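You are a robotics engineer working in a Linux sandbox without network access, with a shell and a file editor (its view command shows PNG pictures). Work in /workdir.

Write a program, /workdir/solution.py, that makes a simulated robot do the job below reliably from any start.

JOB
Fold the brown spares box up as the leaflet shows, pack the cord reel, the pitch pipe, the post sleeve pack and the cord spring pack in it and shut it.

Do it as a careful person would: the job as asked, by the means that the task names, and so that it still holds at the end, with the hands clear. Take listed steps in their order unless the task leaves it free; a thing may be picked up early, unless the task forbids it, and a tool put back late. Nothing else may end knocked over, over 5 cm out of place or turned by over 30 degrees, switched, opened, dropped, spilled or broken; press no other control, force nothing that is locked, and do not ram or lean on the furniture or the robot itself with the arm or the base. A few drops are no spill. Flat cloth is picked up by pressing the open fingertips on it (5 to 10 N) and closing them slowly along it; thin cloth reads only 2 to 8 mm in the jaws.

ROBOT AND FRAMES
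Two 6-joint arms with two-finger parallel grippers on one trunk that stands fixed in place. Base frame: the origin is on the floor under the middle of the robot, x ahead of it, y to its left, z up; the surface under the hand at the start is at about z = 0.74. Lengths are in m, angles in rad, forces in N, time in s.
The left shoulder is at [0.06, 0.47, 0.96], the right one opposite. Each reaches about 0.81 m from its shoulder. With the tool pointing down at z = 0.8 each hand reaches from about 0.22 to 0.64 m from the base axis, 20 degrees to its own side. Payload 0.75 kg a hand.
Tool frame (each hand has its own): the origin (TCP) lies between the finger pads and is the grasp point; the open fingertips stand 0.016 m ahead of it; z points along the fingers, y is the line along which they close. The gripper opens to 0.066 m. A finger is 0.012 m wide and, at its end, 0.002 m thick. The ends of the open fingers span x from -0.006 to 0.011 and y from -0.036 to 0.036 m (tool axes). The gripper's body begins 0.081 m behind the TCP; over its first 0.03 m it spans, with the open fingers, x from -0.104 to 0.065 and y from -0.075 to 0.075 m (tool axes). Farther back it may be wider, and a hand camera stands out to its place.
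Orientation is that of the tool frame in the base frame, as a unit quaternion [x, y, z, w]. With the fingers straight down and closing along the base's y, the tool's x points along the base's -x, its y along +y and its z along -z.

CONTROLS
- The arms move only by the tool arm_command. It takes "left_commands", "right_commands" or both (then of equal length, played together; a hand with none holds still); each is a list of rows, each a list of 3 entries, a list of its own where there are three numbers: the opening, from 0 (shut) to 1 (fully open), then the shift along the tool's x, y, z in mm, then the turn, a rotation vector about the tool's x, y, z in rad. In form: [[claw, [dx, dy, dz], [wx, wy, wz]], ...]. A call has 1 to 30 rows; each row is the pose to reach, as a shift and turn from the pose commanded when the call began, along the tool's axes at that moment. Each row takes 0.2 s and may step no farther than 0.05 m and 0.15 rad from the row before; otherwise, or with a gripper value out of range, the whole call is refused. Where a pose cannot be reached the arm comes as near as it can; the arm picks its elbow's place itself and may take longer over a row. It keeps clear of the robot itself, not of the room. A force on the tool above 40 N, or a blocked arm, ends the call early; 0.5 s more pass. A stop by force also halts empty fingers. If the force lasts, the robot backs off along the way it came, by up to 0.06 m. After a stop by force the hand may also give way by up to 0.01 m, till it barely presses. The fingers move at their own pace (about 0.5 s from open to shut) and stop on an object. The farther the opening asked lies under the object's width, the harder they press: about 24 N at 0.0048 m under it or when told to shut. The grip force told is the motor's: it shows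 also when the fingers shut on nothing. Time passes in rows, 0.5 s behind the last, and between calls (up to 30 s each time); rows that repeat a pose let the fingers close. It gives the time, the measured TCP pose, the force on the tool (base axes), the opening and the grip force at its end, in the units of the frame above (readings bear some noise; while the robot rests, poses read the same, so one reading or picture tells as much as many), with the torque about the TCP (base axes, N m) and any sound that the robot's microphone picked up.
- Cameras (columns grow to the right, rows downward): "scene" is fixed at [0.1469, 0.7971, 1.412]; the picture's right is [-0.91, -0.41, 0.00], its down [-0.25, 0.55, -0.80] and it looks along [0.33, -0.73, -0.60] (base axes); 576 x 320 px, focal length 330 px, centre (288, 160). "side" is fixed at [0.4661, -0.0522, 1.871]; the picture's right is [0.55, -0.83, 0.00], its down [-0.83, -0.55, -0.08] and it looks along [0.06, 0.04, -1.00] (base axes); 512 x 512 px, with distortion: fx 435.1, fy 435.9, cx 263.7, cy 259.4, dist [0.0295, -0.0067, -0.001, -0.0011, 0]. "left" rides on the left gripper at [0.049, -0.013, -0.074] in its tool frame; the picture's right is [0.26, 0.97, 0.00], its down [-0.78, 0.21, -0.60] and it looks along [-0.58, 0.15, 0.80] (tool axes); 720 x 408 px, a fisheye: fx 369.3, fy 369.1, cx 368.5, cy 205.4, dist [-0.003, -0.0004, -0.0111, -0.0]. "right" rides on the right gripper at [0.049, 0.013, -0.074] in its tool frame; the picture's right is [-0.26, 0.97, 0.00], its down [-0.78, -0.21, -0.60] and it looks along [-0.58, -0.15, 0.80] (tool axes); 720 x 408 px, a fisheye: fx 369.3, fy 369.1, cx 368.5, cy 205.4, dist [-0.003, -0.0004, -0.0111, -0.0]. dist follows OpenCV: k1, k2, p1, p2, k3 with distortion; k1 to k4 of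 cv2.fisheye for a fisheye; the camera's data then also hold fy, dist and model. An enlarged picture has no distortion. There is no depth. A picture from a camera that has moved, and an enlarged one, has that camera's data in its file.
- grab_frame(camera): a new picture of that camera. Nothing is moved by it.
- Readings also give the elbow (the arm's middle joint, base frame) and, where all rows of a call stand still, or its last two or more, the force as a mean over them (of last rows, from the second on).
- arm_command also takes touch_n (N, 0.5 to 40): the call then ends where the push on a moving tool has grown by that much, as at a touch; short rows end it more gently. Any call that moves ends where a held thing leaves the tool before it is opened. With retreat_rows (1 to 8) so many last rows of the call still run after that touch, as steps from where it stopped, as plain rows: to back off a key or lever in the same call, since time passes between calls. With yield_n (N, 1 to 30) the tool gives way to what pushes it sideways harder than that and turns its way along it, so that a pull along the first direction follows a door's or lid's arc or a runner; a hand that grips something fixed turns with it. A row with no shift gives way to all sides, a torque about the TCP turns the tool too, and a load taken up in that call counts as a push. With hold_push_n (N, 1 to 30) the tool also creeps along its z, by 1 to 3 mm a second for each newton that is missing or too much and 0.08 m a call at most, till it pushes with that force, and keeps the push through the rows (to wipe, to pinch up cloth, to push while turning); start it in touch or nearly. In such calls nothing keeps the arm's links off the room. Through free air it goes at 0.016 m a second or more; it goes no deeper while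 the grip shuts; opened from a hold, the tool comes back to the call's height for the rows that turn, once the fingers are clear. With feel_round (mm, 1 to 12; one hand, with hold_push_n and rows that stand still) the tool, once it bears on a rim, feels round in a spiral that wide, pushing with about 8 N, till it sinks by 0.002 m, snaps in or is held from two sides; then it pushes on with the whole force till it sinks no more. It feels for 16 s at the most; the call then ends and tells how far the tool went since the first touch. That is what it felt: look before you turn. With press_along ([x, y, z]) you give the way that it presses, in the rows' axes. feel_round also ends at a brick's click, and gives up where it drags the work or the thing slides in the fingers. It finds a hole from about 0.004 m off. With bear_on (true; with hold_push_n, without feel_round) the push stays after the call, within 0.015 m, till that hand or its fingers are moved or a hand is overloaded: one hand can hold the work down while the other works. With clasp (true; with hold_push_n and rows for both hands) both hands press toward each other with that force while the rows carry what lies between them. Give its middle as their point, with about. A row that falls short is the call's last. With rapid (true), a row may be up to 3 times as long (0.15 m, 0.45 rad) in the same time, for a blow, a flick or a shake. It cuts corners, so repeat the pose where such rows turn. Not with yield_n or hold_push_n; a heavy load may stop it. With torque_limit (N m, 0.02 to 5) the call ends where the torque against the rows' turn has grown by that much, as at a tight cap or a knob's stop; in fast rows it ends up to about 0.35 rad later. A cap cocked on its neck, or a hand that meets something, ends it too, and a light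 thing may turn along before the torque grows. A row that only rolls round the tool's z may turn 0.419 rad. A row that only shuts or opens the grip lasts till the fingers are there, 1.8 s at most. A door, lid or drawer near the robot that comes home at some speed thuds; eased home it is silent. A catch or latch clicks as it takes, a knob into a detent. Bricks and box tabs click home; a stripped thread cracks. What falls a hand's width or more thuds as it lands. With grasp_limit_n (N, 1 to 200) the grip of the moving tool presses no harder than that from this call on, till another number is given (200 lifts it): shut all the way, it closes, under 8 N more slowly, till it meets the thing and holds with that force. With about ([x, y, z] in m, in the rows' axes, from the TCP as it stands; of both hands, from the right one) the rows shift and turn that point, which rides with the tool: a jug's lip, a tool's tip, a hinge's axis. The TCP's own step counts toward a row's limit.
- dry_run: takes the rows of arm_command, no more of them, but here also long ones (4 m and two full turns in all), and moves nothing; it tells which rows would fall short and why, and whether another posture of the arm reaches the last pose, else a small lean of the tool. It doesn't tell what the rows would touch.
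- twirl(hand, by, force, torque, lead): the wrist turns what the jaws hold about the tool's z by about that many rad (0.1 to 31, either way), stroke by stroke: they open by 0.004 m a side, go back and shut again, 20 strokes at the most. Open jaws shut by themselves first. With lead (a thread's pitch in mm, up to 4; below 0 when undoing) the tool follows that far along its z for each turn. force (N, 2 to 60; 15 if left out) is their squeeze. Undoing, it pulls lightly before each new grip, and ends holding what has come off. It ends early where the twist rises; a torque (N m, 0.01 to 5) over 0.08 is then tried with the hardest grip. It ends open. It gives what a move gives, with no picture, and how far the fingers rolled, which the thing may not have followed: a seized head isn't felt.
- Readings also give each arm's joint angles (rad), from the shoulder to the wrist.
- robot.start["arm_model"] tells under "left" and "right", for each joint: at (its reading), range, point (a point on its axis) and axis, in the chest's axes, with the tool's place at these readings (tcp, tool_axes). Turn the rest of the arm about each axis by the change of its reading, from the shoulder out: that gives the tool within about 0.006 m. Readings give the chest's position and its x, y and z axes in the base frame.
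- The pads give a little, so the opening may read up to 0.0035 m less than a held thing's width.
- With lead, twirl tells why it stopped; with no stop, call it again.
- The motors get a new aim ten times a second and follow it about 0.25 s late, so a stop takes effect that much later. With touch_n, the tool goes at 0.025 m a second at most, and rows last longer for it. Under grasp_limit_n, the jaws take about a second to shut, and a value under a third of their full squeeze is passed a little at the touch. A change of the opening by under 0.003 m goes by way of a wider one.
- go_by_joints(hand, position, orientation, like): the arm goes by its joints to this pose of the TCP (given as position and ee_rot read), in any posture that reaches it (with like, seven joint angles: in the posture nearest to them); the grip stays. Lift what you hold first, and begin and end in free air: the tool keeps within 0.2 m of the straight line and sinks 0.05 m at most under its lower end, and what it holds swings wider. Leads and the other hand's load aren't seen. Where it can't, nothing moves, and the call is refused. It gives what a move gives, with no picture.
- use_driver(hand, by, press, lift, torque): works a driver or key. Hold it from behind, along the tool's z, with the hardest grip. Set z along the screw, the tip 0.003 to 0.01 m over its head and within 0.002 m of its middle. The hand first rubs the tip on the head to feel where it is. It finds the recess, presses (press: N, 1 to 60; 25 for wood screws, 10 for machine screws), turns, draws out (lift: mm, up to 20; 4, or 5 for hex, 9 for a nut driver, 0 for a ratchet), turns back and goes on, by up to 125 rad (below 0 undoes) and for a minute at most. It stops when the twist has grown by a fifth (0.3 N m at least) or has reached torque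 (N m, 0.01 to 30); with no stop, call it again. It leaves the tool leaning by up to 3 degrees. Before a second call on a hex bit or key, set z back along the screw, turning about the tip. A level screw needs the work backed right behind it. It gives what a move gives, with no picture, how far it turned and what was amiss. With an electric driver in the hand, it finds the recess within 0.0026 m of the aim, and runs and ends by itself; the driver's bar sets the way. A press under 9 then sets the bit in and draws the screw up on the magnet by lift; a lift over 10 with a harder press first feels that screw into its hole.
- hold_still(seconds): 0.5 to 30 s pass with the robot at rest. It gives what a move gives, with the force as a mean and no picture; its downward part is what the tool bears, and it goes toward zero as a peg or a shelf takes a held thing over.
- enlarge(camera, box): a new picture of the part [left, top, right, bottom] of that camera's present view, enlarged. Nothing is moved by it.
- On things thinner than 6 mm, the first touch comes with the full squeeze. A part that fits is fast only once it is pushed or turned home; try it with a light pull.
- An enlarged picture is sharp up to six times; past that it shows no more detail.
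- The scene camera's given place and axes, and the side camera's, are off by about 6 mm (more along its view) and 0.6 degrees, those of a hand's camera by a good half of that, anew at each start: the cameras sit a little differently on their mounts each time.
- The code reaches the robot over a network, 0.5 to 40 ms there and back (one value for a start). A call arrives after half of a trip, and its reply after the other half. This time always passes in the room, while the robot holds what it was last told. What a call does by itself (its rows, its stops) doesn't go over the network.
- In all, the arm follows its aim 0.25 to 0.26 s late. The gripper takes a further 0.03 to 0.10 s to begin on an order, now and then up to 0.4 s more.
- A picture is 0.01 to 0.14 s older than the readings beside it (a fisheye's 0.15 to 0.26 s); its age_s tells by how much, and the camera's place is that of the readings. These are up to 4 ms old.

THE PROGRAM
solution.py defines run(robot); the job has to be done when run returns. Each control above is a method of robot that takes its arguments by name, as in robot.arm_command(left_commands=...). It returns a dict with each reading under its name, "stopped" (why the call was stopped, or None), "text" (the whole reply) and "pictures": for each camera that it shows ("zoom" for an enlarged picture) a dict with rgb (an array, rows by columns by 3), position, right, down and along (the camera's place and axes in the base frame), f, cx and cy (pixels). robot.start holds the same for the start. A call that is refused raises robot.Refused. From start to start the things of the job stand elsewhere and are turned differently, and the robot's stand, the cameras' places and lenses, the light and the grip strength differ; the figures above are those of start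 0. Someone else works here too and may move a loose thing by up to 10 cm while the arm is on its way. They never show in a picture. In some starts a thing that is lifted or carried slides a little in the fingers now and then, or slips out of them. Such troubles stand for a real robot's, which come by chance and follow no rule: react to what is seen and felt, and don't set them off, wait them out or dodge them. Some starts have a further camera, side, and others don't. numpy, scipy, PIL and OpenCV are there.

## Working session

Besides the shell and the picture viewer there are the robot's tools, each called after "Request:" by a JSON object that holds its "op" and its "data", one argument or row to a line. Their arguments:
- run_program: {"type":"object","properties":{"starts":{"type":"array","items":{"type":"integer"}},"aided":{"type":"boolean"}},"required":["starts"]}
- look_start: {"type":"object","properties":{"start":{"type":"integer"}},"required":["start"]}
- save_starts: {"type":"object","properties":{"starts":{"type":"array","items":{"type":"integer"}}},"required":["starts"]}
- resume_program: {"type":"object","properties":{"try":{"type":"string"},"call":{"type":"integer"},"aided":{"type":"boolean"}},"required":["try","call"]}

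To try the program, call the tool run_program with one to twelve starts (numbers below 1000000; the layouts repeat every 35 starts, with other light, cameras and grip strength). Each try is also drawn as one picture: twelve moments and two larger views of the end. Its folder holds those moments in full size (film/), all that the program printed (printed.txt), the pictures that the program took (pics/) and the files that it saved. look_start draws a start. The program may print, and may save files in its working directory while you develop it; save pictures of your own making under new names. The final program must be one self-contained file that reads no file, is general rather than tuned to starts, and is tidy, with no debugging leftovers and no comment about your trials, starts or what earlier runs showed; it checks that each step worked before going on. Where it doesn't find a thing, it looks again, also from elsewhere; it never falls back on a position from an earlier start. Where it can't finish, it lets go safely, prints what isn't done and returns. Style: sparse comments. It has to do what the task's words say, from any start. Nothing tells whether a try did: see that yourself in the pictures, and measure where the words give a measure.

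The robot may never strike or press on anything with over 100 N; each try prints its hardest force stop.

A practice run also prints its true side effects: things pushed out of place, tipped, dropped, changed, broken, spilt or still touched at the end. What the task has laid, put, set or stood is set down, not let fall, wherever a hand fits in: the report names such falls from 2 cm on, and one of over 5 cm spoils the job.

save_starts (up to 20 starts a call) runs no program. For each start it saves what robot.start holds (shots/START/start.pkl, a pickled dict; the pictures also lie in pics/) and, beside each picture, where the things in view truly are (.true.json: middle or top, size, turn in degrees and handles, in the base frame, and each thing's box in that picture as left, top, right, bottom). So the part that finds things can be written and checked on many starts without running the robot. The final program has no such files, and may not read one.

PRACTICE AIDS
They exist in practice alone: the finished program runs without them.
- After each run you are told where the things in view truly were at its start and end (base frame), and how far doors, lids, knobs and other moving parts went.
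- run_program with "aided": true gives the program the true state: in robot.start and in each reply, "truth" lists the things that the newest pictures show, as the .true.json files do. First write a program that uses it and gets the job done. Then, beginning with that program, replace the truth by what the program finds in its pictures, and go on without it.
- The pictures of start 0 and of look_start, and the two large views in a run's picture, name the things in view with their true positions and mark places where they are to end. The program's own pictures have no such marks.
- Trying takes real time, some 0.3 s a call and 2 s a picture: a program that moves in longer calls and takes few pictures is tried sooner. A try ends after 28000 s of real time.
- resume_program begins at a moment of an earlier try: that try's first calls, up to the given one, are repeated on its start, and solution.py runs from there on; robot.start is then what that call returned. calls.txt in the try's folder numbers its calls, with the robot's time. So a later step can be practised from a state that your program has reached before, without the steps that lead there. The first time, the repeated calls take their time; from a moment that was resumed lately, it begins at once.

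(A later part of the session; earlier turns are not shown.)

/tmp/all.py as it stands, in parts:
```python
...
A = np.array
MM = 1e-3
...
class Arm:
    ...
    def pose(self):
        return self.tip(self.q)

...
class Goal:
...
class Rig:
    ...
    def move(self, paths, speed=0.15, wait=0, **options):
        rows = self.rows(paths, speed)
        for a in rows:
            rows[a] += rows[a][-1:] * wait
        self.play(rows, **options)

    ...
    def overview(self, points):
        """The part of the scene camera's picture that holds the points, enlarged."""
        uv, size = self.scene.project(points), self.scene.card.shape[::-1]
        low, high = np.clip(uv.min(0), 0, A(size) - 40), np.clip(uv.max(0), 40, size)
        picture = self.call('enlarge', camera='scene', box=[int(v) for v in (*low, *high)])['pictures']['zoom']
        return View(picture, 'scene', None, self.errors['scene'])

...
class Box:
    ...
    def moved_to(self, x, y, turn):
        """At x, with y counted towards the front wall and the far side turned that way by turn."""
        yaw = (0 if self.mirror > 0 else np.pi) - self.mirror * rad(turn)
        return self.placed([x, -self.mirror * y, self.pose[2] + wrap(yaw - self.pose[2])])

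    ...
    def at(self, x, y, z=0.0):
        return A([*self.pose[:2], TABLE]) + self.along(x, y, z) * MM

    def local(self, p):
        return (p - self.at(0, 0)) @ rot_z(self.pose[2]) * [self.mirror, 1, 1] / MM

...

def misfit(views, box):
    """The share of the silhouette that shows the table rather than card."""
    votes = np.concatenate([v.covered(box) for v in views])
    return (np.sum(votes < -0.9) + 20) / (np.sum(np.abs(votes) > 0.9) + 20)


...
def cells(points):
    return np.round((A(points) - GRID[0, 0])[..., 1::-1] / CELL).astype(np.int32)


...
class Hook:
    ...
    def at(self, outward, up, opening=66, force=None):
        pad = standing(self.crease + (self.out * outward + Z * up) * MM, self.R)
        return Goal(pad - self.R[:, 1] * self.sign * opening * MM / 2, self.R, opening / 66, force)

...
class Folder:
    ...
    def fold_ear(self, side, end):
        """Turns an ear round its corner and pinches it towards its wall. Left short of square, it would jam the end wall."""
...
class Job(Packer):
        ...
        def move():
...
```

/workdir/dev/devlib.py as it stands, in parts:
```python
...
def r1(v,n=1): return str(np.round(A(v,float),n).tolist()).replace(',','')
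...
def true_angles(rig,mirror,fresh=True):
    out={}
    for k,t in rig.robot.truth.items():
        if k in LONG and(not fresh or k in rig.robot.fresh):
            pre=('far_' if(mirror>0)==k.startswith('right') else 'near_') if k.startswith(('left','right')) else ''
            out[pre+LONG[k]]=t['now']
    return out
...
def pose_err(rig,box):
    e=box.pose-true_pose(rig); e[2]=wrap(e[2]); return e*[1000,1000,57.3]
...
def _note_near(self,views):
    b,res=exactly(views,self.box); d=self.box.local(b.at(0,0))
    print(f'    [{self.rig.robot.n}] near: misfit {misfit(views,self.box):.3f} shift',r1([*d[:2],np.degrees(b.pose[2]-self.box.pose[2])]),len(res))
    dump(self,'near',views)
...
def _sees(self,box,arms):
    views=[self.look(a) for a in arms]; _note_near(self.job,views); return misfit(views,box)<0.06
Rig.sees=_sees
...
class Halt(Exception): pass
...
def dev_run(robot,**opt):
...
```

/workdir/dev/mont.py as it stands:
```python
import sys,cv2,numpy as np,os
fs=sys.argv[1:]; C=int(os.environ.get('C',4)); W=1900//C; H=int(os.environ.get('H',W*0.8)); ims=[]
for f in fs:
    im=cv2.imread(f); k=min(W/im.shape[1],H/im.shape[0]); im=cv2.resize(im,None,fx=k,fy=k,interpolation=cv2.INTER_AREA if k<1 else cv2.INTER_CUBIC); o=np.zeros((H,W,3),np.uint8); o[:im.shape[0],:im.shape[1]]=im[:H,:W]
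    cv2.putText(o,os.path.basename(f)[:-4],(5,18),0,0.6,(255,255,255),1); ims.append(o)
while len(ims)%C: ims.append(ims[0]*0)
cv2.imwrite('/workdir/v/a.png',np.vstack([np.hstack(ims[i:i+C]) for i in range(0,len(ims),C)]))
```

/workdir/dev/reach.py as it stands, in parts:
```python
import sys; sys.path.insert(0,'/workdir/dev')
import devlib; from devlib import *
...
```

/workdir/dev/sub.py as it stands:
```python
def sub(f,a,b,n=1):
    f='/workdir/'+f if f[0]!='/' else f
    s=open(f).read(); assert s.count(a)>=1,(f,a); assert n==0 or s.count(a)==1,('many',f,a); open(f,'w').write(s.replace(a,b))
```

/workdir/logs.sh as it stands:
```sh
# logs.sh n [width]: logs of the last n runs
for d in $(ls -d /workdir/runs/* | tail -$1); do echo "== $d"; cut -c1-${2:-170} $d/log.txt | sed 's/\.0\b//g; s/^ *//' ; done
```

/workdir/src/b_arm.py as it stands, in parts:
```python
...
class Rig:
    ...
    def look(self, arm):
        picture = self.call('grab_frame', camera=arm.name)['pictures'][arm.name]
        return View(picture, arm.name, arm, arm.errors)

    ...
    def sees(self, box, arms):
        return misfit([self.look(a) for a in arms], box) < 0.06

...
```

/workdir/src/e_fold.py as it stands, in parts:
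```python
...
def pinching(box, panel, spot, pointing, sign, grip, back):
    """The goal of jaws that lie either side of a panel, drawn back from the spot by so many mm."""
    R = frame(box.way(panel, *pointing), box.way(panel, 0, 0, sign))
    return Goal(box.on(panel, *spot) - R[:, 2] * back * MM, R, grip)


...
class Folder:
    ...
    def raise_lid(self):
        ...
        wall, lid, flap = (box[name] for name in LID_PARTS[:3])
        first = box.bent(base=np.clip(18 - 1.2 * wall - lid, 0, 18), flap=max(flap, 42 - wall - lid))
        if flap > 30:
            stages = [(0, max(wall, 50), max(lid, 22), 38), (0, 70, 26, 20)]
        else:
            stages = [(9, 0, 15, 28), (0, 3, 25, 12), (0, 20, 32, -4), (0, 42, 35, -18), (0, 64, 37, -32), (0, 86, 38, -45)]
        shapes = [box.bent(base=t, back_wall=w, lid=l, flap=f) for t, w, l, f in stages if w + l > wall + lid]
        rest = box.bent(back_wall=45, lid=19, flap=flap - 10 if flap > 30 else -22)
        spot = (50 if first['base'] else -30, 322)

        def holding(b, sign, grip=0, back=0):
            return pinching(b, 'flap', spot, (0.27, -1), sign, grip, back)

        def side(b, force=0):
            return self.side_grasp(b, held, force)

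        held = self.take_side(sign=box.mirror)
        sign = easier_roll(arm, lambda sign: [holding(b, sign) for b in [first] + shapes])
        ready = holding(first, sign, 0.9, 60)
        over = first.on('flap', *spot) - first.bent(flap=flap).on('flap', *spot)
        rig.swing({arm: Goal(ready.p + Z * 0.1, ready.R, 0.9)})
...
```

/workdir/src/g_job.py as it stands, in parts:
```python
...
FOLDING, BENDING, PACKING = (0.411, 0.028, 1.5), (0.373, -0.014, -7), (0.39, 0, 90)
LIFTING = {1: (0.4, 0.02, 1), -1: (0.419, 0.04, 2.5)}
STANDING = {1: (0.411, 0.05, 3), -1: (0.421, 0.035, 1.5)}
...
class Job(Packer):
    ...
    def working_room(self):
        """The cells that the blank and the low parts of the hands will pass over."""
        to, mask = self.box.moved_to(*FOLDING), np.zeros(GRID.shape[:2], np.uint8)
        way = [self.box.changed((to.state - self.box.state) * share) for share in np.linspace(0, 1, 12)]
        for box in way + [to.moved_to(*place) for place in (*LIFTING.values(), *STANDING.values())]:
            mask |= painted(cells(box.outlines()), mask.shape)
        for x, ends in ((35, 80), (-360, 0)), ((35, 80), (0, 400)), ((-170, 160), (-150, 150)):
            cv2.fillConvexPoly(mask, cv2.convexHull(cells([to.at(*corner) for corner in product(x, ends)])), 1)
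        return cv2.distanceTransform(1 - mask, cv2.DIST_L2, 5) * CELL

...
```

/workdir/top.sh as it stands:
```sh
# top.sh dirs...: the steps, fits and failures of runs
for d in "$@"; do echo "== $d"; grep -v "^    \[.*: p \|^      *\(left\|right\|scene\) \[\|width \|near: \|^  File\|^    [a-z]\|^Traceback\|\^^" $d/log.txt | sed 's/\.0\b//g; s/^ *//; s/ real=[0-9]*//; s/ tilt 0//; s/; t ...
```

```bash
cd /workdir; python3 - <<'EOF'
import sys; sys.path.insert(0,'/workdir/dev')
from sub import sub
sub('src/d_view.py','''def misfit(views, box):
    """The share of the silhouette that shows the table rather than card."""''','''def misfit(views, box, doubt=20):
    """The share of the silhouette that shows the table rather than card; doubt counts against one that is hardly seen."""''')
sub('src/d_view.py',"(np.sum(votes < -0.9) + 20) / (np.sum(np.abs(votes) > 0.9) + 20)","(np.sum(votes < -0.9) + doubt) / (np.sum(np.abs(votes) > 0.9) + 100)")
sub('src/b_arm.py',"misfit([self.look(a) for a in arms], box) < 0.06","misfit([self.look(a) for a in arms], box, 0) < 0.06")
sub('dev/devlib.py',"return misfit(views,box)<0.06","return misfit(views,box,0)<0.06")
sub('dev/devlib.py',"near: misfit {misfit(views,self.box):.3f}","near: misfit {misfit(views,self.box,0):.3f}")
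sub('src/g_job.py',"for place in (*LIFTING.values(), *STANDING.values())]","for place in (*LIFTING.values(), *STANDING.values(), BENDING)]")
sub('src/g_job.py','''        for x, ends in ((35, 80), (-360, 0)), ((35, 80), (0, 400)), ((-170, 160), (-150, 150)):
            cv2.fillConvexPoly(mask, cv2.convexHull(cells([to.at(*corner) for corner in product(x, ends)])), 1)
''','''        for place, *spans in (FOLDING, (35, 80), (-360, 0)), (FOLDING, (-170, 160), (-150, 150)), (BENDING, (5, 60), (0, 395)):
            cv2.fillConvexPoly(mask, cv2.convexHull(cells([to.moved_to(*place).at(*corner) for corner in product(*spans)])), 1)
''')
EOF
cat > solution.py <<'EOF'
import sys; sys.path.insert(0,'/workdir/dev')
from devlib import *
def run(robot): dev_run(robot,trust=False,pics=True,notes=True,stop='packing')
EOF
cat src/*.py > /tmp/all.py
```

```text
(no output)
```

Request:
{"op": "resume_program", "data": {
  "try": "078_start1",
  "call": 332,
  "aided": true
}}

```text
start 1: the program ran to its end; ended at 742 s after 168 calls; force stops 0; side effects: none; picture: runs/081_start1/film.png
truly, at the start (base frame, m): brown spares box middle [0.4, 0.019, 0.741], turned 162.0 degrees; cord reel middle [0.619, 0.273, 0.751], turned 154.0 degrees; brown spares box inside top [0.4, 0.018, 0.743], turned 162.0 degrees; pitch pipe middle [0.297, 0.279, 0.749], turned -164.0 degrees; post sleeve pack middle [0.536, -0.27, 0.75], turned -69.0 degrees; cord spring pack middle [0.559, -0.367, 0.749], turned 108.0 degrees; brown spares box right front ear middle [0.318, 0.163, 0.741], turned to -0.0 degrees (shut 90.0, open 0.0); brown spares box wall top middle [0.443, 0.154, 0.741], turned to -0.0 degrees (shut 90.0, open 0.0); brown spares box inner wall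 middle [0.451, 0.181, 0.741], turned to -0.0 degrees (shut 90.0, open 0.0); brown spares box front wall middle [0.434, 0.126, 0.741], turned to -0.0 degrees (shut 90.0, open 0.0); brown spares box right side middle [0.284, 0.056, 0.741], turned to 0.0 degrees (shut 90.0, open 0.0); brown spares box right back ear middle [0.25, -0.051, 0.741], turned to 0.0 degrees (shut 90.0, open 0.0); brown spares box left front ear middle [0.55, 0.09, 0.741], turned to -0.0 degrees (shut 90.0, open 0.0); brown spares box right lid wing middle [0.227, -0.159, 0.741], turned to 0.0 degrees (shut 90.0, open 0.0); brown spares box back wall middle [0.366, -0.088, 0.741], turned to -0.0 degrees (shut 90.0, open 0.0); brown spares box lid middle [0.334, -0.19, 0.741], turned to 0.0 degrees (shut 90.0, open 0.0)
truly, at the end (base frame, m): brown spares box middle [0.395, -0.004, 0.741], turned -89.0 degrees; cord reel middle [0.559, 0.299, 0.751], turned 155.0 degrees; brown spares box inside top [0.397, -0.004, 0.743], turned -89.0 degrees; pitch pipe middle [0.297, 0.279, 0.749], turned -164.0 degrees; post sleeve pack middle [0.484, -0.432, 0.75], turned -87.0 degrees; cord spring pack middle [0.559, -0.367, 0.749], turned 108.0 degrees; brown spares box right side middle [0.396, -0.101, 0.767], turned to 90.6 degrees (shut 90.0, open 0.0); brown spares box wall top middle [0.311, -0.005, 0.793], turned to 88.0 degrees (shut 90.0, open 0.0); brown spares box left side middle [0.394, 0.092, 0.767], turned to 90.3 degrees (shut 90.0, open 0.0); brown spares box right lid wing middle [0.572, -0.094, 0.84], turned to 91.0 degrees (shut 90.0, open 0.0); brown spares box left lid wing middle [0.57, 0.089, 0.84], turned to 91.1 degrees (shut 90.0, open 0.0); brown spares box inner wall middle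 [0.315, -0.005, 0.768], turned to 91.2 degrees (shut 90.0, open 0.0); brown spares box front wall middle [0.308, -0.006, 0.767], turned to 89.4 degrees (shut 90.0, open 0.0); brown spares box right back ear middle [0.477, -0.071, 0.767], turned to 93.7 degrees (shut 90.0, open 0.0); brown spares box left back ear middle [0.475, 0.064, 0.767], turned to 94.6 degrees (shut 90.0, open 0.0); brown spares box lid flap middle [0.632, -0.001, 0.903], turned to 63.6 degrees (shut 90.0, open 0.0)
truly, parts that move: brown spares box right front ear turns from 90 (shut) to 0 (open) degrees: -0 at the start, -0 to -0 on the way, -0 at the end; brown spares box wall top turns from 90 (shut) to 0 (open) degrees: -0 at the start, -0 to 88.1 on the way, 88 at the end; brown spares box inner wall turns from 90 (shut) to 0 (open) degrees: -0 at the start, -0 to 91.2 on the way, 91.2 at the end; brown spares box front wall turns from 90 (shut) to 0 (open) degrees: -0 at the start, -0 to 89.5 on the way, 89.4 at the end; brown spares box right side turns from 90 (shut) to 0 (open) degrees: 0 at the start, 0 to 90.7 on the way, 90.6 at the end; brown spares box right back ear turns from 90 (shut) to 0 (open) degrees: 0 at the start, 0 to 94 on the way, 93.7 at the end; brown spares box left front ear turns from 90 (shut) to 0 (open) degrees: -0 at the start, -0 to -0 on the way, -0 at the end; brown spares box right lid wing turns from 90 (shut) to 0 (open) degrees: 0 at the start, 0 to 153.2 on the way, 91 at the end
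halted
```

```bash
cd /workdir; ./logs.sh 1 150
```

```text
== /workdir/runs/081_start1
resumed /workdir/runs/078_start1/state_0332.pkl
[332] t=501 real=2 moving the box into reach
[337] near: misfit 0.000 shift [-0.8 -2.2 0.3] 23
[339] side taken: p [96 -36 29] err [-0.3 0.5 0.6] F [-10 -7 1] w 1.8 N 34  d[1.6 0.3 0.1]
[348] t=522 fit [371.8 -11.7 173.1] err [-2.2 0.3 0.2]  n=488/557 mis=0.001
[348] t=522 real=30 raising the back wall and the lid
[355] near: misfit 0.000 shift [0 0.7 -0.2] 5
[357] side taken: p [97 -36 28] err [0.9 0.2 -0.2] F [-8 -6 2] w 1.8 N 33  d[2.2 -0.3 0.3]
[362] before: p [42 323 46] err [-0.6 1.5 -1] F [-3 1 6] w 59.7 N 0  d[-2.8 0.7 -0.1]
[364] pinched: p [40 319 60] err [1.2 2.7 -0.5] F [5 2 -7] w 1.8 N 32 flap=43 d[-4.8 -0.3 0.9]
[366] 0: p [39 312 78] err [-0.7 1.7 -2.3] F [-2 2 -6] w 1.8 N 33 BW=7 lid=7 flap=30 d[0.2 1.7 -0.1]
[368] 3: p [50 301 91] err [0.4 3.3 -3.6] F [-2 4 -4] w 1.8 N 33 BW=11 lid=11 flap=19 d[1.2 3.7 -0.1]
[370] 20: p [53 252 161] err [3.4 2.9 -2.4] F [3 2 -6] w 1.8 N 33 BW=17 lid=33 d[2.2 3.7 0.9]
[372] 42: p [51 174 209] err [1.1 2.3 -3.8] F [-5 7 -2] w 1.8 N 33 BW=30 lid=47 flap=-16 d[2.2 4.7 -0.1]
[374] 64: p [51 89 225] err [1.3 3.1 -2.8] F [-5 10 -2] w 1.8 N 33 BW=49 lid=53 flap=-31 d[2.2 3.7 -0.1]
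[376] 86: p [50 7 208] err [0.4 3.9 -0.7] F [-7 14 -3] w 1.8 N 32 BW=70 lid=55 flap=-44 d[2.2 3.7 -0.1]
[379] held: p [50 5 209] err [0.5 2.1 0.1] F [-4 9 0] w 1.8 N 33 BW=74 lid=52 flap=-45 d[3.2 3.7 -0.1]
[383] free: p [38 241 225] err [-0.2 -0.8 -2.6] F [6 -4 -2] w 39.9 N 0 BW=34 lid=26 flap=-22 d[3.2 2.7 0.4]
[392] t=583 fit [371.8 -10 173.7] err [-3.2 0 0.2] BW=36 lid=24(26) flap=-21(-22) n=379/428 mis=0.002
[392] t=583 real=133 folding the far wing in
[399] near: misfit 0.000 shift [2.2 0.6 0.4] 5
[401] side taken: p [99 -34 29] err [2.2 2.1 0.5] F [-4 -5 3] w 1.8 N 32  d[3.2 -0 0.3]
[405] before: p [126 192 136] err [0.9 1.2 -3.5] F [13 -4 -2] w 65.7 N 0  d[3.2 -0 0.3]
[407] pinched: p [125 192 136] err [0.3 0.7 -3.5] F [9 -3 -0] w 1.8 N 33 BW=34 d[3.2 -0 0.3]
[411] bent: p [63 185 143] err [1.4 4.1 -2.6] F [7 -5 -3] w 2.4 N 33 flap=-37 FWG=153 d[3.2 -0 -0.4]
[415] free: p [90 169 225] err [-0 1.1 -1.4] F [0 -1 -5] w 32.7 N 0 flap=-24 d[3.2 -0 -0.4]
[423] t=630 fit [372.3 -11.2 173.5] err [-3.7 -0.2 0.1] BW=36 lid=23(26) flap=-21(-24) FWG=90(91) n=365/434 mis=0.002
[423] t=630 real=214 folding the near wing in
[428] near: misfit 0.000 shift [2.9 3 -1] 5
[430] side taken: p [96 -37 28] err [-0.8 -0.8 -0.1] F [-3 -3 4] w 1.8 N 33 BW=33 flap=-24 d[0.7 0.2 0]
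[435] before: p [-125 192 139] err [-0.1 -0.5 0.4] F [-3 6 2] w 65.7 N 0 BW=33 lid=25 flap=-24 d[0.7 0.2 0]
[437] pinched: p [-125 192 139] err [-0.1 -0.9 0.5] F [-3 7 3] w 1.8 N 34 BW=34 lid=26 flap=-24 d[0.7 0.2 0]
[441] bent: p [-63 184 144] err [-2 1.9 -1.3] F [-2 0 4] w 2.1 N 34 NW=153 lid=29 flap=-33 d[0.7 2.2 -0.5]
[445] free: p [-91 171 223] err [-1.3 0.8 -2.7] F [-1 -1 -4] w 32.7 N 0 BW=31 lid=25 flap=-1 d[0.7 -0.8 0.5]
[453] t=680 fit [369.7 -13.3 174.1] err [-3.3 -1.3 0.1] BW=34 lid=22(25) flap=1(-1) NW=100(91) n=411/478 mis=0.002
[453] t=680 real=288 folding the flap in
[459] near: misfit 0.000 shift [3.1 5.1 -0.9] 4
[461] side taken: p [96 -36 29] err [-0.2 -0 0] F [-11 -8 2] w 1.8 N 33 BW=31 d[1.3 1.3 0.4]
[465] before: p [-42 231 176] err [-2.1 2.5 -2.3] F [-3 5 0] w 65.7 N 0 NW=91 BW=31 lid=25 d[1.3 1.3 -0.1]
[467] pinched: p [-41 229 176] err [-1 0.2 -1.7] F [-5 5 -1] w 1.8 N 34 NW=91 BW=31 lid=25 d[1.3 1.3 -0.1]
[470] bent: p [-40 239 136] err [-0 -3.5 -0.9] F [-2 5 1] w 1.8 N 33 NW=91 BW=23 lid=18 flap=115 d[1.3 0.3 -0.1]
[474] free: p [-59 194 211] err [0 0.9 0.1] F [0 0 -5] w 32.7 N 0 NW=91 BW=26 d[1.3 0.3 -0.1]
[482] t=717 fit [367.6 -13.8 174.3] err [-3.4 -0.8 -0.2] BW=29 lid=16(19) flap=64(64) NW=100(91) n=402/462 mis=0.002
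[482] t=717 real=351 moving the box into reach
[489] near: misfit 0.000 shift [-0.3 0 0.2] 3
[491] side taken: p [98 -35 30] err [1.6 1.1 1.5] F [-5 -3 4] w 1.8 N 33 BW=26 d[3.4 0.8 -0.3]
[500] t=742 fit [394.2 -4.3 270.7] err [-0.8 -0.3 -0.6] NW=100(91) n=392/483 mis=0.002
[500] t=742 real=388 packing the cord reel
halted t=742 real=388
```

```bash
cd /workdir; python3 - <<'EOF'
import sys; sys.path.insert(0,'/workdir/dev')
from sub import sub
sub('src/e_fold.py','''        spot = (50 if first['base'] else -30, 322)

        def holding(b, sign, grip=0, back=0):
            return pinching(b, 'flap', spot, (0.27, -1), sign, grip, back)
''','''        spot, slip = A([50 if first['base'] else -30, 322]), A([0, 0.12 * (first['flap'] - flap)])

        def holding(b, sign, grip=0, back=0):
            return pinching(b, 'flap', spot + slip * (b is not first), (0.27, -1), sign, grip, back)
''')
EOF
./top.sh runs/078_start4 | tail -32;  sed -n '/folding the near back ear in/,/lifting the lid/p' runs/078_start4/log.txt | cut -c1-150 | head -40
```

```text
[157] t=190 moving the box into reach
[171] t=207 fit [409.8 23.9 179.4] err [0.8 -5.1 -0.2]  n=631/637 mis=0.001
[171] t=207 lifting the far side
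[193] t=234 fit [411.3 23.9 179.2] err [1.3 -5.1 -0.3] FS=10 n=628/635 mis=0.001
[193] t=234 moving the box into reach
[209] t=252 fit [420.8 37.9 181.3] err [1.8 -5.1 -0.3]  n=630/638 mis=0.001
[209] t=252 lifting the near side
[228] t=278 fit [422.3 37.9 182.1] err [1.3 -5.1 -0.4] NS=11 n=632/638 mis=0.001
[228] t=278 folding the far side up
[242] t=304 fit [422.6 38.4 182.3] err [1.6 -5.6 -0.2] FS=88 FFE=-28(-33) FBE=-32(-34) n=687/723 mis=0.002
[242] t=304 folding the near side up
[260] t=334 fit [422.9 38.8 182.3] err [0.9 -5.2 -0.2] NS=92 NFE=-38(-38) NBE=-38(-38) n=732/780 mis=0.002
[260] t=334 folding the far front ear in
[279] t=365 fit [422.6 38.7 182.3] err [1.6 -5.3 -0.6] FFE=92(92) n=705/752 mis=0.001
[279] t=365 folding the near front ear in
[300] t=405 fit [424.1 37.7 182] err [1.1 -5.3 -0.1] NFE=90(91) n=701/751 mis=0.002
[300] t=405 rolling the front wall over
>> 315 row 3 (left hand): left the tool
>> 317 row 2 (left hand): left the tool
>> 321 heard: click, click
[328] t=447 fit [428.1 39.9 181.3] err [1.1 -5.1 -0.3] FRONT=88(90) WT=90(80) IW=90(99) n=753/872 mis=0.002
[328] t=447 pressing the tabs home
[339] t=460 fit [428.2 39.9 181.4] err [1.2 -5.1 -0.3]  n=761/878 mis=0.002
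[339] t=460 folding the far back ear in
[361] t=505 fit [427.9 39.9 181.3] err [1.9 -5.1 -0.3] FBE=94(95) n=760/883 mis=0.002
[361] t=505 folding the near back ear in
[383] t=550 fit [439.1 52.2 172.5] err [1.1 -5.8 -0.5] NBE=64(60) n=708/809 mis=0.002
[383] t=550 folding the near back ear in
[403] t=591 fit [440.5 53.2 172.7] err [1.5 -5.8 -0.2] NBE=94(96) n=709/819 mis=0.002
[403] t=591 lifting the lid
devlib.Failed: the right hand does not reach [ 0.309 -0.041  1.063]
not done: lifting the lid (the right hand does not reach [ 0.309 -0.041  1.063]) t=639
[361] t=505 real=1003 folding the near back ear in
    [371] near: misfit 0.001 shift [-0.7 -0.2 0.3] 71
    [373] 105: p [-19.0 76.0 12.0] err [2.1 -0.0 0.5] F [-6.0 6.0 4.0] w 65.6 N 0 
    [374] back: p [-79.0 146.0 12.0] err [0.3 0.4 -0.1] F [5.0 -4.0 -5.0] w 49.6 N 0 
    [376] pinch: p [-85.0 56.0 7.0] err [4.1 8.6 -5.0] F [-7.0 19.0 6.0] w 18.4 N 2 
  [383] t=550 fit [439.1 52.2 172.5] err [1.1 -5.8 -0.5] NBE=64(60) n=708/809 mis=0.002
[383] t=550 real=1076 folding the near back ear in
    [393] near: misfit 0.001 shift [-0.4 0.1 0.4] 23
    [396] pinch: p [-91.0 48.0 9.0] err [0.4 0.3 -2.5] F [-2.0 5.0 3.0] w 15.2 N 0 
  [403] t=591 fit [440.5 53.2 172.7] err [1.5 -5.8 -0.2] NBE=94(96) n=709/819 mis=0.002
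[403] t=591 real=1136 lifting the lid
```

```bash
cd /workdir; ./top.sh runs/078_start2 | tail -42; grep -n -B12 -A8 "FAILED" runs/078_start6/log.txt | cut -c1-170
```

```text
[365] t=543 lifting the lid
[389] t=586 fit [423.8 41.3 180.6] err [-5.2 0.3 -0.4] BW=31 lid=16(18) flap=2(1) n=516/612 mis=0.002
[389] t=586 raising the back wall
[414] t=629 fit [423.2 43.9 180.7] err [-5.8 -0.1 0.1] BW=46 lid=16(19) flap=1(1) n=514/601 mis=0.002
[414] t=629 moving the box into reach
[431] t=650 fit [367.6 -19.1 170.1] err [-6.4 -0.1 -0]  n=402/478 mis=0.002
[431] t=650 folding the far wing in
[458] t=699 fit [367.9 -18.4 170.1] err [-6.1 -0.4 0.2] BW=44 lid=16(18) flap=2(-0) FWG=89(90) n=434/497 mis=0.002
[458] t=699 folding the near wing in
[485] t=750 fit [366.9 -17.5 169.6] err [-6.1 0.5 0.1] BW=42 lid=15(18) flap=-10(-13) NW=94(89) n=459/548 mis=0.002
[485] t=750 moving the box into reach
[502] t=770 fit [367.8 1.7 161.8] err [-5.2 -0.3 -0.2]  n=454/516 mis=0.002
[502] t=770 folding the flap in
[529] t=817 fit [368.7 0 162.2] err [-5.3 -1 0.5] BW=37 lid=12(15) flap=65(62) NW=94(83) n=426/510 mis=0.002
[529] t=817 moving the box into reach
[544] t=839 fit [390.3 0.1 270.4] err [-5.7 1.1 0.4] NW=94(83) n=459/606 mis=0.003
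[544] t=839 packing the cord reel
[546] cord reel found (0.94) [0.44 0.449] err [-3.6 -0.4 0]
[567] t=870 fit [389.9 1.8 270.4] err [-5.1 1.8 0.4] NW=94(83) n=462/595 mis=0.003
[567] cord reel found (1.89) [0.422 0.042] err [-4.4 2.2 0]
[567] t=870 packing the pitch pipe
[569] pitch pipe found (0.59) [0.596 0.413] err [-2 0.5 -0]
[590] t=901 fit [389.4 1.4 270.3] err [-5.6 1.4 0.3] NW=94(83) n=461/645 mis=0.004
[590] pitch pipe found (2.25) [0.362 0.039] err [-4.5 -0.1 -0]
[590] t=901 packing the post sleeve pack
[592] post sleeve pack found (0.60) [0.557 -0.34] err [-4.3 2.8 1]
[608] t=925 fit [388.9 1.5 270.3] err [-6.1 1.5 0.3] NW=94(83) n=457/653 mis=0.005
[608] post sleeve pack found (1.09) [0.418 -0.041] err [-4.6 1.8 -0]
[608] t=925 packing the cord spring pack
[610] cord spring pack found (0.60) [0.586 -0.432] err [-3.6 2.7 -0]
[627] t=950 fit [389.6 1.5 270.4] err [-5.4 1.5 0.4] NW=94(83) n=447/618 mis=0.003
[627] cord spring pack found (0.91) [0.361 -0.042] err [-4.4 0.8 -0]
[627] t=950 moving the box into reach
[641] t=974 fit [368.3 -18.4 170.4] err [-6.7 -0.4 -0.1] NW=94(83) n=447/547 mis=0.002
[641] t=974 shutting the lid
[683] t=1037 fit [369 20.5 164.4] err [-4 0.5 -0.1] BW=31(45) lid=41(24) flap=88(64) NW=94(82) n=444/565 mis=0.002
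[683] t=1037 shutting the lid
[725] t=1102 fit [372.8 69.5 153.2] err [-4.2 0.5 -0.3] BW=43 lid=28(24) flap=88(78) NW=94(82) n=358/473 mis=0.002
[725] t=1102 moving the box into reach
[728] FAILED: the box has moved
devlib.Failed: the right hand does not reach [0.217 0.024 1.063]
not done: moving the box into reach (the right hand does not reach [0.217 0.024 1.063]) t=1119
134-  [257] t=325 fit [420.2 42.1 183.6] err [-6.8 4.1 0.7] NS=90 NFE=-32(-32) NBE=-26(-32) n=651/696 mis=0.002
135-[257] t=325 real=735 folding the far front ear in
136-    [265] near: misfit 0.002 shift [-0.3 1.7 -0.0] 41
137-    [267] 105: p [20.0 -77.0 12.0] err [-1.2 -0.7 1.8] F [-7.0 -5.0 2.0] w 66.0 N 0 
138-    [268] back: p [76.0 -144.0 12.0] err [-3.1 0.9 1.1] F [-7.0 -3.0 1.0] w 50.2 N 0 
139-    [270] pinch: p [87.0 -46.0 11.0] err [-1.2 1.2 0.4] F [-6.0 -5.0 2.0] w 21.1 N 0 
140-  [276] t=356 fit [419.8 43.4 184.0] err [-6.2 4.4 0.6] FFE=92(91) NBE=-26(-32) n=632/672 mis=0.002
141-[276] t=356 real=800 folding the near front ear in
142-    [285] near: misfit 0.001 shift [-1.6 -0.5 -0.2] 30
143-    [287] 105: p [-21.0 -77.0 9.0] err [0.1 -0.5 -1.7] F [-6.0 -6.0 3.0] w 66.0 N 0 
144-    [288] back: p [-79.0 -147.0 11.0] err [0.3 -1.8 0.6] F [6.0 3.0 -4.0] w 50.2 N 0 
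145-   >> 289 stopped in row 10 (right hand): the force on the tool passed its limit at 40 N (the readings are from after the stop); the commanded pose is now the measure
146:  [289] FAILED: stopped in row 10 (right hand): the force on the tool passed its limit at 40 N (the readings are from after the stop); the commanded pose is now the m
147-  [303] t=396 fit [424.9 30.1 188.5] err [-6.1 4.1 0.6] NFE=50(54) NBE=-26(-32) n=624/672 mis=0.003
148-[303] t=396 real=869 folding the near front ear in
149-    [311] near: misfit 0.001 shift [0.3 -1.1 0.0] 111
150-    [313] 105: p [-22.0 -75.0 8.0] err [-0.4 1.2 -2.2] F [-4.0 -7.0 3.0] w 65.7 N 0 
151-    [314] back: p [-80.0 -143.0 10.0] err [-0.0 2.2 -0.2] F [4.0 5.0 -5.0] w 49.8 N 0 
152-    [316] pinch: p [-88.0 -44.0 11.0] err [-0.3 3.1 -0.1] F [-2.0 -5.0 2.0] w 20.8 N 0 
153-  [322] t=426 fit [425.5 30.9 188.4] err [-6.5 3.9 0.9] NFE=94(93) NBE=-26(-32) n=606/645 mis=0.002
154-[322] t=426 real=925 moving the box into reach
```

```bash
cd /workdir; sed -n '/t=974 real/,/\[725\] t=1102 real/p' runs/078_start2/log.txt | cut -c1-150 | sed 's/\.0\b//g'; sed -n '/shutting the lid/,$p' runs/078_start6/log.txt | cut -c1-150| sed 's/\.0\b//g'
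```

```text
[641] t=974 real=1824 shutting the lid
    [651] near: misfit 0.006 shift [3 4.4 0.4] 23
    [652] behind: p [0 154 41] err [0.4 3.5 -2.5] F [3 -1 -6] w 0 N 26 
    [653] 52 32: p [0 122 59] err [0 0.8 0.4] F [-5 3 4] w 0 N 26 
    [654] 68 37: p [3 104 65] err [2.5 1.3 -0] F [-3 4 0] w 0 N 26 
    [655] 85 41: p [2 84 66] err [2.1 2.1 -1.1] F [-4 7 4] w 0 N 26 
    [656] 90 45: p [2 78 64] err [1.6 3.2 -2.5] F [-4 8 6] w 0 N 26 
    [657] 90 54: p [3 74 62] err [2.8 6.3 -6] F [-5 16 8] w 0 N 25 
    [658] 90 62: p [6 68 62] err [6.2 10.9 -7.6] F [-6 24 11] w 0 N 26 
    [662] above: p [1 -48 146] err [1.1 -1.5 0.6] F [12 8 1] w 36.7 N 0 
    [663] caught: p [-3 -64 105] err [-3 0.4 1.5] F [2 1 5] w 37 N 0 
    [664] backed: p [1 91 45] err [1 3.6 -1.6] F [-4 5 3] w 0 N 26 
    [665] 70 85: p [-2 -49 101] err [-2.4 7.1 4] F [-9 -6 4] w 37 N 0 
    [666] 70 106: p [-3 -43 102] err [-2.8 8.2 6.2] F [-7 -8 2] w 37 N 0 
    [667] 75 108: p [-5 -45 89] err [-4.8 8.5 6.1] F [10 7 0] w 37 N 0 
    [668] 80.5 104: p [-5 -49 76] err [-5.1 7.8 6.5] F [9 6 1] w 37 N 0 
    [671] deep: p [-6 -52 73] err [-6.4 4.4 2.7] F [3 2 1] w 37 N 0 
    [671] stop: p [1 85 47] err [1 -2.2 0.9] F [-3 3 2] w 0 N 26 
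    [672] eased: p [-6 -63 67] err [-6 -1.8 -3.9] F [6 5 1] w 37 N 0 
    [672] stop: p [1 86 46] err [1.3 -1.1 -0.9] F [-3 2 3] w 0 N 26 
    [673] turned: p [-5 -69 58] err [-4.8 -4.9 -12.5] F [-9 -8 1] w 37 N 0 
    [676] pressed: p [-0 -62 54] err [-0.1 0.1 -0.6] F [-5 -5 1] w 37 N 0 
    [677] free: p [-0 -59 79] err [-0.1 0.6 1.1] F [-0 -1 -5] w 37 N 0 
  [683] t=1037 fit [369 20.5 164.4] err [-4 0.5 -0.1] BW=31(45) lid=41(24) flap=88(64) NW=94(82) n=444/565 mis=0.002
[683] t=1037 real=1940 shutting the lid
    [691] near: misfit 0.012 shift [-0.5 4.6 1.1] 19
    [692] behind: p [-1 153 42] err [-1.5 2.5 -1.4] F [3 -4 -7] w 0 N 23 
    [693] 52 32: p [0 120 58] err [0 -1.2 -0.2] F [-3 7 4] w 0 N 23 
    [694] 68 37: p [-1 103 64] err [-1.1 0 -1.8] F [-3 7 2] w 0 N 23 
    [695] 85 41: p [-1 83 65] err [-0.6 1.2 -2.1] F [-3 8 4] w 0 N 22 
    [696] 90 45: p [-1 77 63] err [-0.5 2.2 -3.3] F [-3 10 6] w 0 N 23 
    [697] 90 54: p [2 72 63] err [1.7 5.1 -5.6] F [-4 20 9] w 0 N 22 
    [698] 90 62: p [4 66 63] err [4.4 8.9 -7.1] F [-4 26 13] w 0 N 22 
    [704] above: p [1 -47 146] err [1.2 -0.6 0.6] F [5 -5 11] w 35.9 N 0 
    [705] caught: p [-2 -65 97] err [-2.4 -0.4 -5.8] F [1 -2 8] w 36.7 N 0 
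    [706] backed: p [-1 89 44] err [-1.4 1.6 -2.2] F [-3 7 3] w 0 N 23 
    [707] 70 85: p [-6 -47 95] err [-5.9 9.4 -2.4] F [-7 -9 7] w 36.7 N 0 
    [708] 70 106: p [-5 -37 98] err [-5.3 14.3 2.2] F [-5 -9 9] w 36.7 N 0 
    [709] 75 108: p [-4 -40 89] err [-3.9 13.1 5.5] F [7 2 3] w 36.7 N 0 
    [710] 80.5 104: p [-4 -45 76] err [-3.7 12.3 5.7] F [5 3 -0] w 37 N 0 
    [713] deep: p [-6 -48 72] err [-6.2 9.3 2] F [3 2 2] w 37 N 0 
    [713] stop: p [-2 85 44] err [-2.2 -2.4 -2.4] F [-0 3 2] w 0 N 22 
    [714] eased: p [-4 -58 69] err [-3.7 2.8 -2.1] F [3 1 2] w 37 N 0 
    [714] stop: p [0 85 45] err [0.1 -1.9 -1.6] F [-0 -1 3] w 0 N 23 
    [715] turned: p [-13 -61 51] err [-13.5 2.4 -19.6] F [-8 -7 1] w 37 N 0 
    [718] pressed: p [-8 -54 45] err [-8.1 7.6 -9.7] F [-4 -3 1] w 37 N 0 
    [719] free: p [-8 -52 70] err [-8.3 7.3 -8.2] F [-1 0 -5] w 37 N 0 
  [725] t=1102 fit [372.8 69.5 153.2] err [-4.2 0.5 -0.3] BW=43 lid=28(24) flap=88(78) NW=94(82) n=358/473 mis=0.002
[725] t=1102 real=2058 moving the box into reach
[683] t=989 real=1885 shutting the lid
    [693] near: misfit 0.007 shift [0.3 4.3 0.9] 14
    [694] behind: p [1 152 41] err [0.8 1.3 -2.9] F [4 -3 -6] w 0 N 26 
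    [695] 52 32: p [2 122 57] err [1.8 1.1 -1.4] F [-4 4 5] w 0 N 25 
    [696] 68 37: p [1 107 61] err [0.8 4.7 -4.8] F [-2 4 -1] w 0 N 26 
    [697] 85 41: p [1 85 64] err [0.8 2.9 -2.7] F [-3 7 3] w 0 N 26 
    [698] 90 45: p [1 80 63] err [0.8 5.4 -3.6] F [-4 10 5] w 0 N 26 
    [699] 90 54: p [3 76 61] err [2.8 8.9 -6.9] F [-4 15 6] w 0 N 26 
    [700] 90 62: p [4 64 65] err [4 6.9 -4.6] F [-3 11 5] w 0 N 26 
    [702] above: p [-1 -47 145] err [-0.7 -0.5 -0.4] F [11 10 -0] w 37 N 0 
    [703] caught: p [-3 -66 98] err [-2.9 -1.7 -4.8] F [2 2 4] w 37 N 0 
    [704] backed: p [2 90 46] err [2.1 2.8 -0.2] F [-3 4 4] w 0 N 26 
    [705] 70 85: p [-0 -55 95] err [-0.1 0.6 -1.8] F [-8 -11 3] w 37.6 N 2 
    [706] 70 106: p [1 -50 94] err [0.7 0.8 -0.9] F [-9 -15 2] w 38 N 3 
    [707] 75 108: p [1 -53 85] err [0.8 0.6 1.9] F [10 4 -1] w 37.6 N 2 
    [708] 80.5 104: p [0 -56 70] err [0.4 0.6 -0.2] F [9 2 -1] w 37.6 N 2 
    [708] deep: p [0 -56 70] err [0.4 0.6 -0.2] F [9 2 -1] w 37.6 N 2 
    [708] stop: p [3 88 46] err [3.4 0.6 -0.1] F [-3 7 1] w 0 N 26 
    [709] eased: p [-0 -61 69] err [-0.2 -0.1 -1.5] F [8 5 -4] w 37 N 0 
    [709] stop: p [4 87 46] err [3.7 0.2 -0.1] F [-0 2 2] w 0 N 25 
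    [710] turned: p [0 -62 69] err [0.4 1.2 -0.9] F [-8 -8 2] w 37 N 0 
    [713] pressed: p [1 -60 54] err [1.4 1.5 -0.2] F [-5 -5 1] w 37 N 0 
    [714] free: p [1 -60 82] err [1.2 -0.5 3.3] F [-1 -2 -5] w 37 N 0 
  [720] t=1046 fit [371.3 -9.7 169] err [-5.7 4.3 0.5] BW=86(88) lid=94(93) n=457/580 mis=0.002
[720] t=1046 real=1985 END
done t=1046 real=1985
```

```bash
cd /workdir; cat > solution.py <<'EOF'
import sys; sys.path.insert(0,'/workdir/dev')
from devlib import *
def first(job):
    rig=job.rig; move=rig.move; arm=job.back; b=job.box
    def look(tag):
        rig.look(arm); T=dict(true_angles(rig,b.mirror))
        rig.overview(A([b.at(x,y,z) for x in(-130,0) for y in(20,150) for z in(0,80)])); T.update(true_angles(rig,b.mirror))
        print('   ',rig.robot.n,tag,r1(b.local(arm.pose[0])),'err',r1(b.local(arm.pose[0])-b.local(arm.aim[0])),'F',r1(b.local(b.at(0,0)+arm.felt*MM),0),'w %.1f'%(arm.width*1000),{k:v for k,v in T.items() if k in('near_side','near_back_ear')},'d',r1(-pose_err(rig,b)))
    def mv(paths,**k):
        if arm in paths and k.get('wait')==26:
            look('back'); k['wait']=0
            g=paths[arm]; move({arm:[Goal((arm.aim[0]+4*g[0].p)/5,g[0].R,g[0].grip)]},**k); look('pre')
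            for i in range(4): move({arm:g[i:i+1]},**k); look(i)
            raise Halt()
        return move(paths,**k)
    rig.move=mv
    job.fold_ear(-1,1)
def run(robot): dev_run(robot,trust=False,pics=False,notes=True,first=first)
EOF
cat src/*.py > /tmp/all.py
```

```text
(no output)
```

Request:
{"op": "resume_program", "data": {
  "try": "078_start4",
  "call": 361,
  "aided": true
}}

```text
start 4: the program ran to its end; ended at 535 s after 30 calls; force stops 0; side effects: spares box is still touched; spares box right back ear is still touched; picture: runs/082_start4/film.png
truly, at the start (base frame, m): brown spares box middle [0.483, 0.039, 0.741], turned 166.0 degrees; cord reel middle [0.38, 0.326, 0.751], turned 18.0 degrees; brown spares box inside top [0.482, 0.037, 0.743], turned 166.0 degrees; pitch pipe middle [0.506, 0.313, 0.749], turned 87.0 degrees; post sleeve pack middle [0.393, -0.465, 0.75], turned 81.0 degrees; cord spring pack middle [0.39, -0.375, 0.749], turned -137.0 degrees; brown spares box right front ear middle [0.393, 0.178, 0.741], turned to -0.0 degrees (shut 90.0, open 0.0); brown spares box right side middle [0.364, 0.069, 0.741], turned to 0.0 degrees (shut 90.0, open 0.0); brown spares box right lid wing middle [0.319, -0.149, 0.741], turned to 0.0 degrees (shut 90.0, open 0.0); brown spares box right back ear middle [0.337, -0.039, 0.741], turned to 0.0 degrees (shut 90.0, open 0.0); brown spares box front wall middle [0.511, 0.147, 0.741], turned to -0.0 degrees (shut 90.0, open 0.0); brown spares box lid middle [0.428, -0.174, 0.741], turned to 0.0 degrees (shut 90.0, open 0.0); brown spares box wall top middle [0.518, 0.175, 0.741], turned to -0.0 degrees (shut 90.0, open 0.0); brown spares box inner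 wall middle [0.525, 0.203, 0.741], turned to -0.0 degrees (shut 90.0, open 0.0); brown spares box back wall middle [0.455, -0.07, 0.741], turned to -0.0 degrees (shut 90.0, open 0.0); brown spares box lid flap middle [0.403, -0.273, 0.741], turned to 0.0 degrees (shut 90.0, open 0.0)
truly, at the end (base frame, m): brown spares box middle [0.428, 0.046, 0.741], turned -178.0 degrees; cord reel middle [0.38, 0.326, 0.751], turned 18.0 degrees; brown spares box inside top [0.428, 0.044, 0.743], turned -178.0 degrees; pitch pipe middle [0.538, 0.315, 0.749], turned 89.0 degrees; post sleeve pack middle [0.393, -0.465, 0.75], turned 81.0 degrees; cord spring pack middle [0.39, -0.375, 0.749], turned -137.0 degrees; brown spares box right back ear middle [0.344, -0.013, 0.767], turned to 159.1 degrees (shut 90.0, open 0.0); brown spares box inner wall middle [0.426, 0.126, 0.768], turned to 90.4 degrees (shut 90.0, open 0.0); brown spares box right side middle [0.332, 0.043, 0.767], turned to 90.7 degrees (shut 90.0, open 0.0); brown spares box front wall middle [0.425, 0.133, 0.767], turned to 89.4 degrees (shut 90.0, open 0.0); brown spares box wall top middle [0.425, 0.13, 0.793], turned to 88.8 degrees (shut 90.0, open 0.0); brown spares box right front ear middle [0.359, 0.127, 0.767], turned to 89.6 degrees (shut 90.0, open 0.0); brown spares box left front ear middle [0.492, 0.132, 0.766], turned to 89.6 degrees (shut 90.0, open 0.0); brown spares box left side middle [0.524, 0.049, 0.767], turned to 91.5 degrees (shut 90.0, open 0.0); brown spares box back wall middle [0.432, -0.066, 0.741], turned to 0.0 degrees (shut 90.0, open 0.0); brown spares box left back ear middle [0.499, -0.032, 0.766], turned to 95.3 degrees (shut 90.0, open 0.0)
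truly, parts that move: brown spares box right front ear turns from 90 (shut) to 0 (open) degrees: -0 at the start, -71.6 to 156.5 on the way, 89.6 at the end; brown spares box right side turns from 90 (shut) to 0 (open) degrees: 0 at the start, 0 to 158.8 on the way, 90.7 at the end; brown spares box right lid wing turns from 90 (shut) to 0 (open) degrees: 0 at the start, 0 to 0.1 on the way, 0.1 at the end; brown spares box right back ear turns from 90 (shut) to 0 (open) degrees: 0 at the start, -71.5 to 159.1 on the way, 159.1 at the end; brown spares box front wall turns from 90 (shut) to 0 (open) degrees: -0 at the start, -0 to 90.5 on the way, 89.4 at the end; brown spares box lid turns from 90 (shut) to 0 (open) degrees: 0 at the start, -0.1 to 0 on the way, -0 at the end; brown spares box wall top turns from 90 (shut) to 0 (open) degrees: -0 at the start, -0 to 97.2 on the way, 88.8 at the end; brown spares box inner wall turns from 90 (shut) to 0 (open) degrees: -0 at the start, -0 to 109.6 on the way, 90.4 at the end
halted
```

```bash
cd /workdir; ./logs.sh 1 170; C=3 H=360 python3 dev/mont.py $(ls runs/082_start4/pics/*right.png | tail -6 | head -3) $(ls runs/082_start4/pics/*zoom.png | head -6)
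```

```text
== /workdir/runs/082_start4
resumed /workdir/runs/078_start4/state_0361.pkl
[371] near: misfit 0.000 shift [-0.6 -0.2 0.2] 74
[373] 105: p [-20 78 9] err [1.1 1.9 -2.9] F [-7 6 3] w 65.6 N 0 
[374] back: p [-79 145 10] err [0.9 -0.4 -1.3] F [6 -4 -5] w 49.6 N 0 
376 back [-78.6 144.9 10.4] err [0.9 -0.4 -1.3] F [6 -4 -5] w 49.6 {'near_side': 90, 'near_back_ear': 52.4} d [-1.9 5.1 0.6]
379 pre [-81.4 96.8 10.1] err [-1.1 1.1 -1.7] F [-6 6 3] w 48 {'near_side': 90, 'near_back_ear': 80.6} d [-1.9 5.1 0.6]
382 0 [-80.5 84.7 9] err [-0 1.4 -2.7] F [-5 4 4] w 48 {'near_side': 90, 'near_back_ear': 96.4} d [-1.9 5.1 0.6]
385 1 [-81.7 70.9 9.6] err [0.8 2.6 -2.2] F [-5 7 2] w 40 {'near_side': 90, 'near_back_ear': 117.4} d [-1.9 5.1 0.6]
388 2 [-83.8 58.2 9.7] err [0.7 2.9 -2] F [-5 5 4] w 32 {'near_side': 90.2, 'near_back_ear': 137} d [-0.9 5.1 0.2]
391 3 [-88.4 49.4 9.9] err [1.1 2.1 -1.9] F [-5 6 4] w 18 {'near_side': 90.7, 'near_back_ear': 159.1} d [0.1 6.1 0.7]
halted t=535 real=689
```

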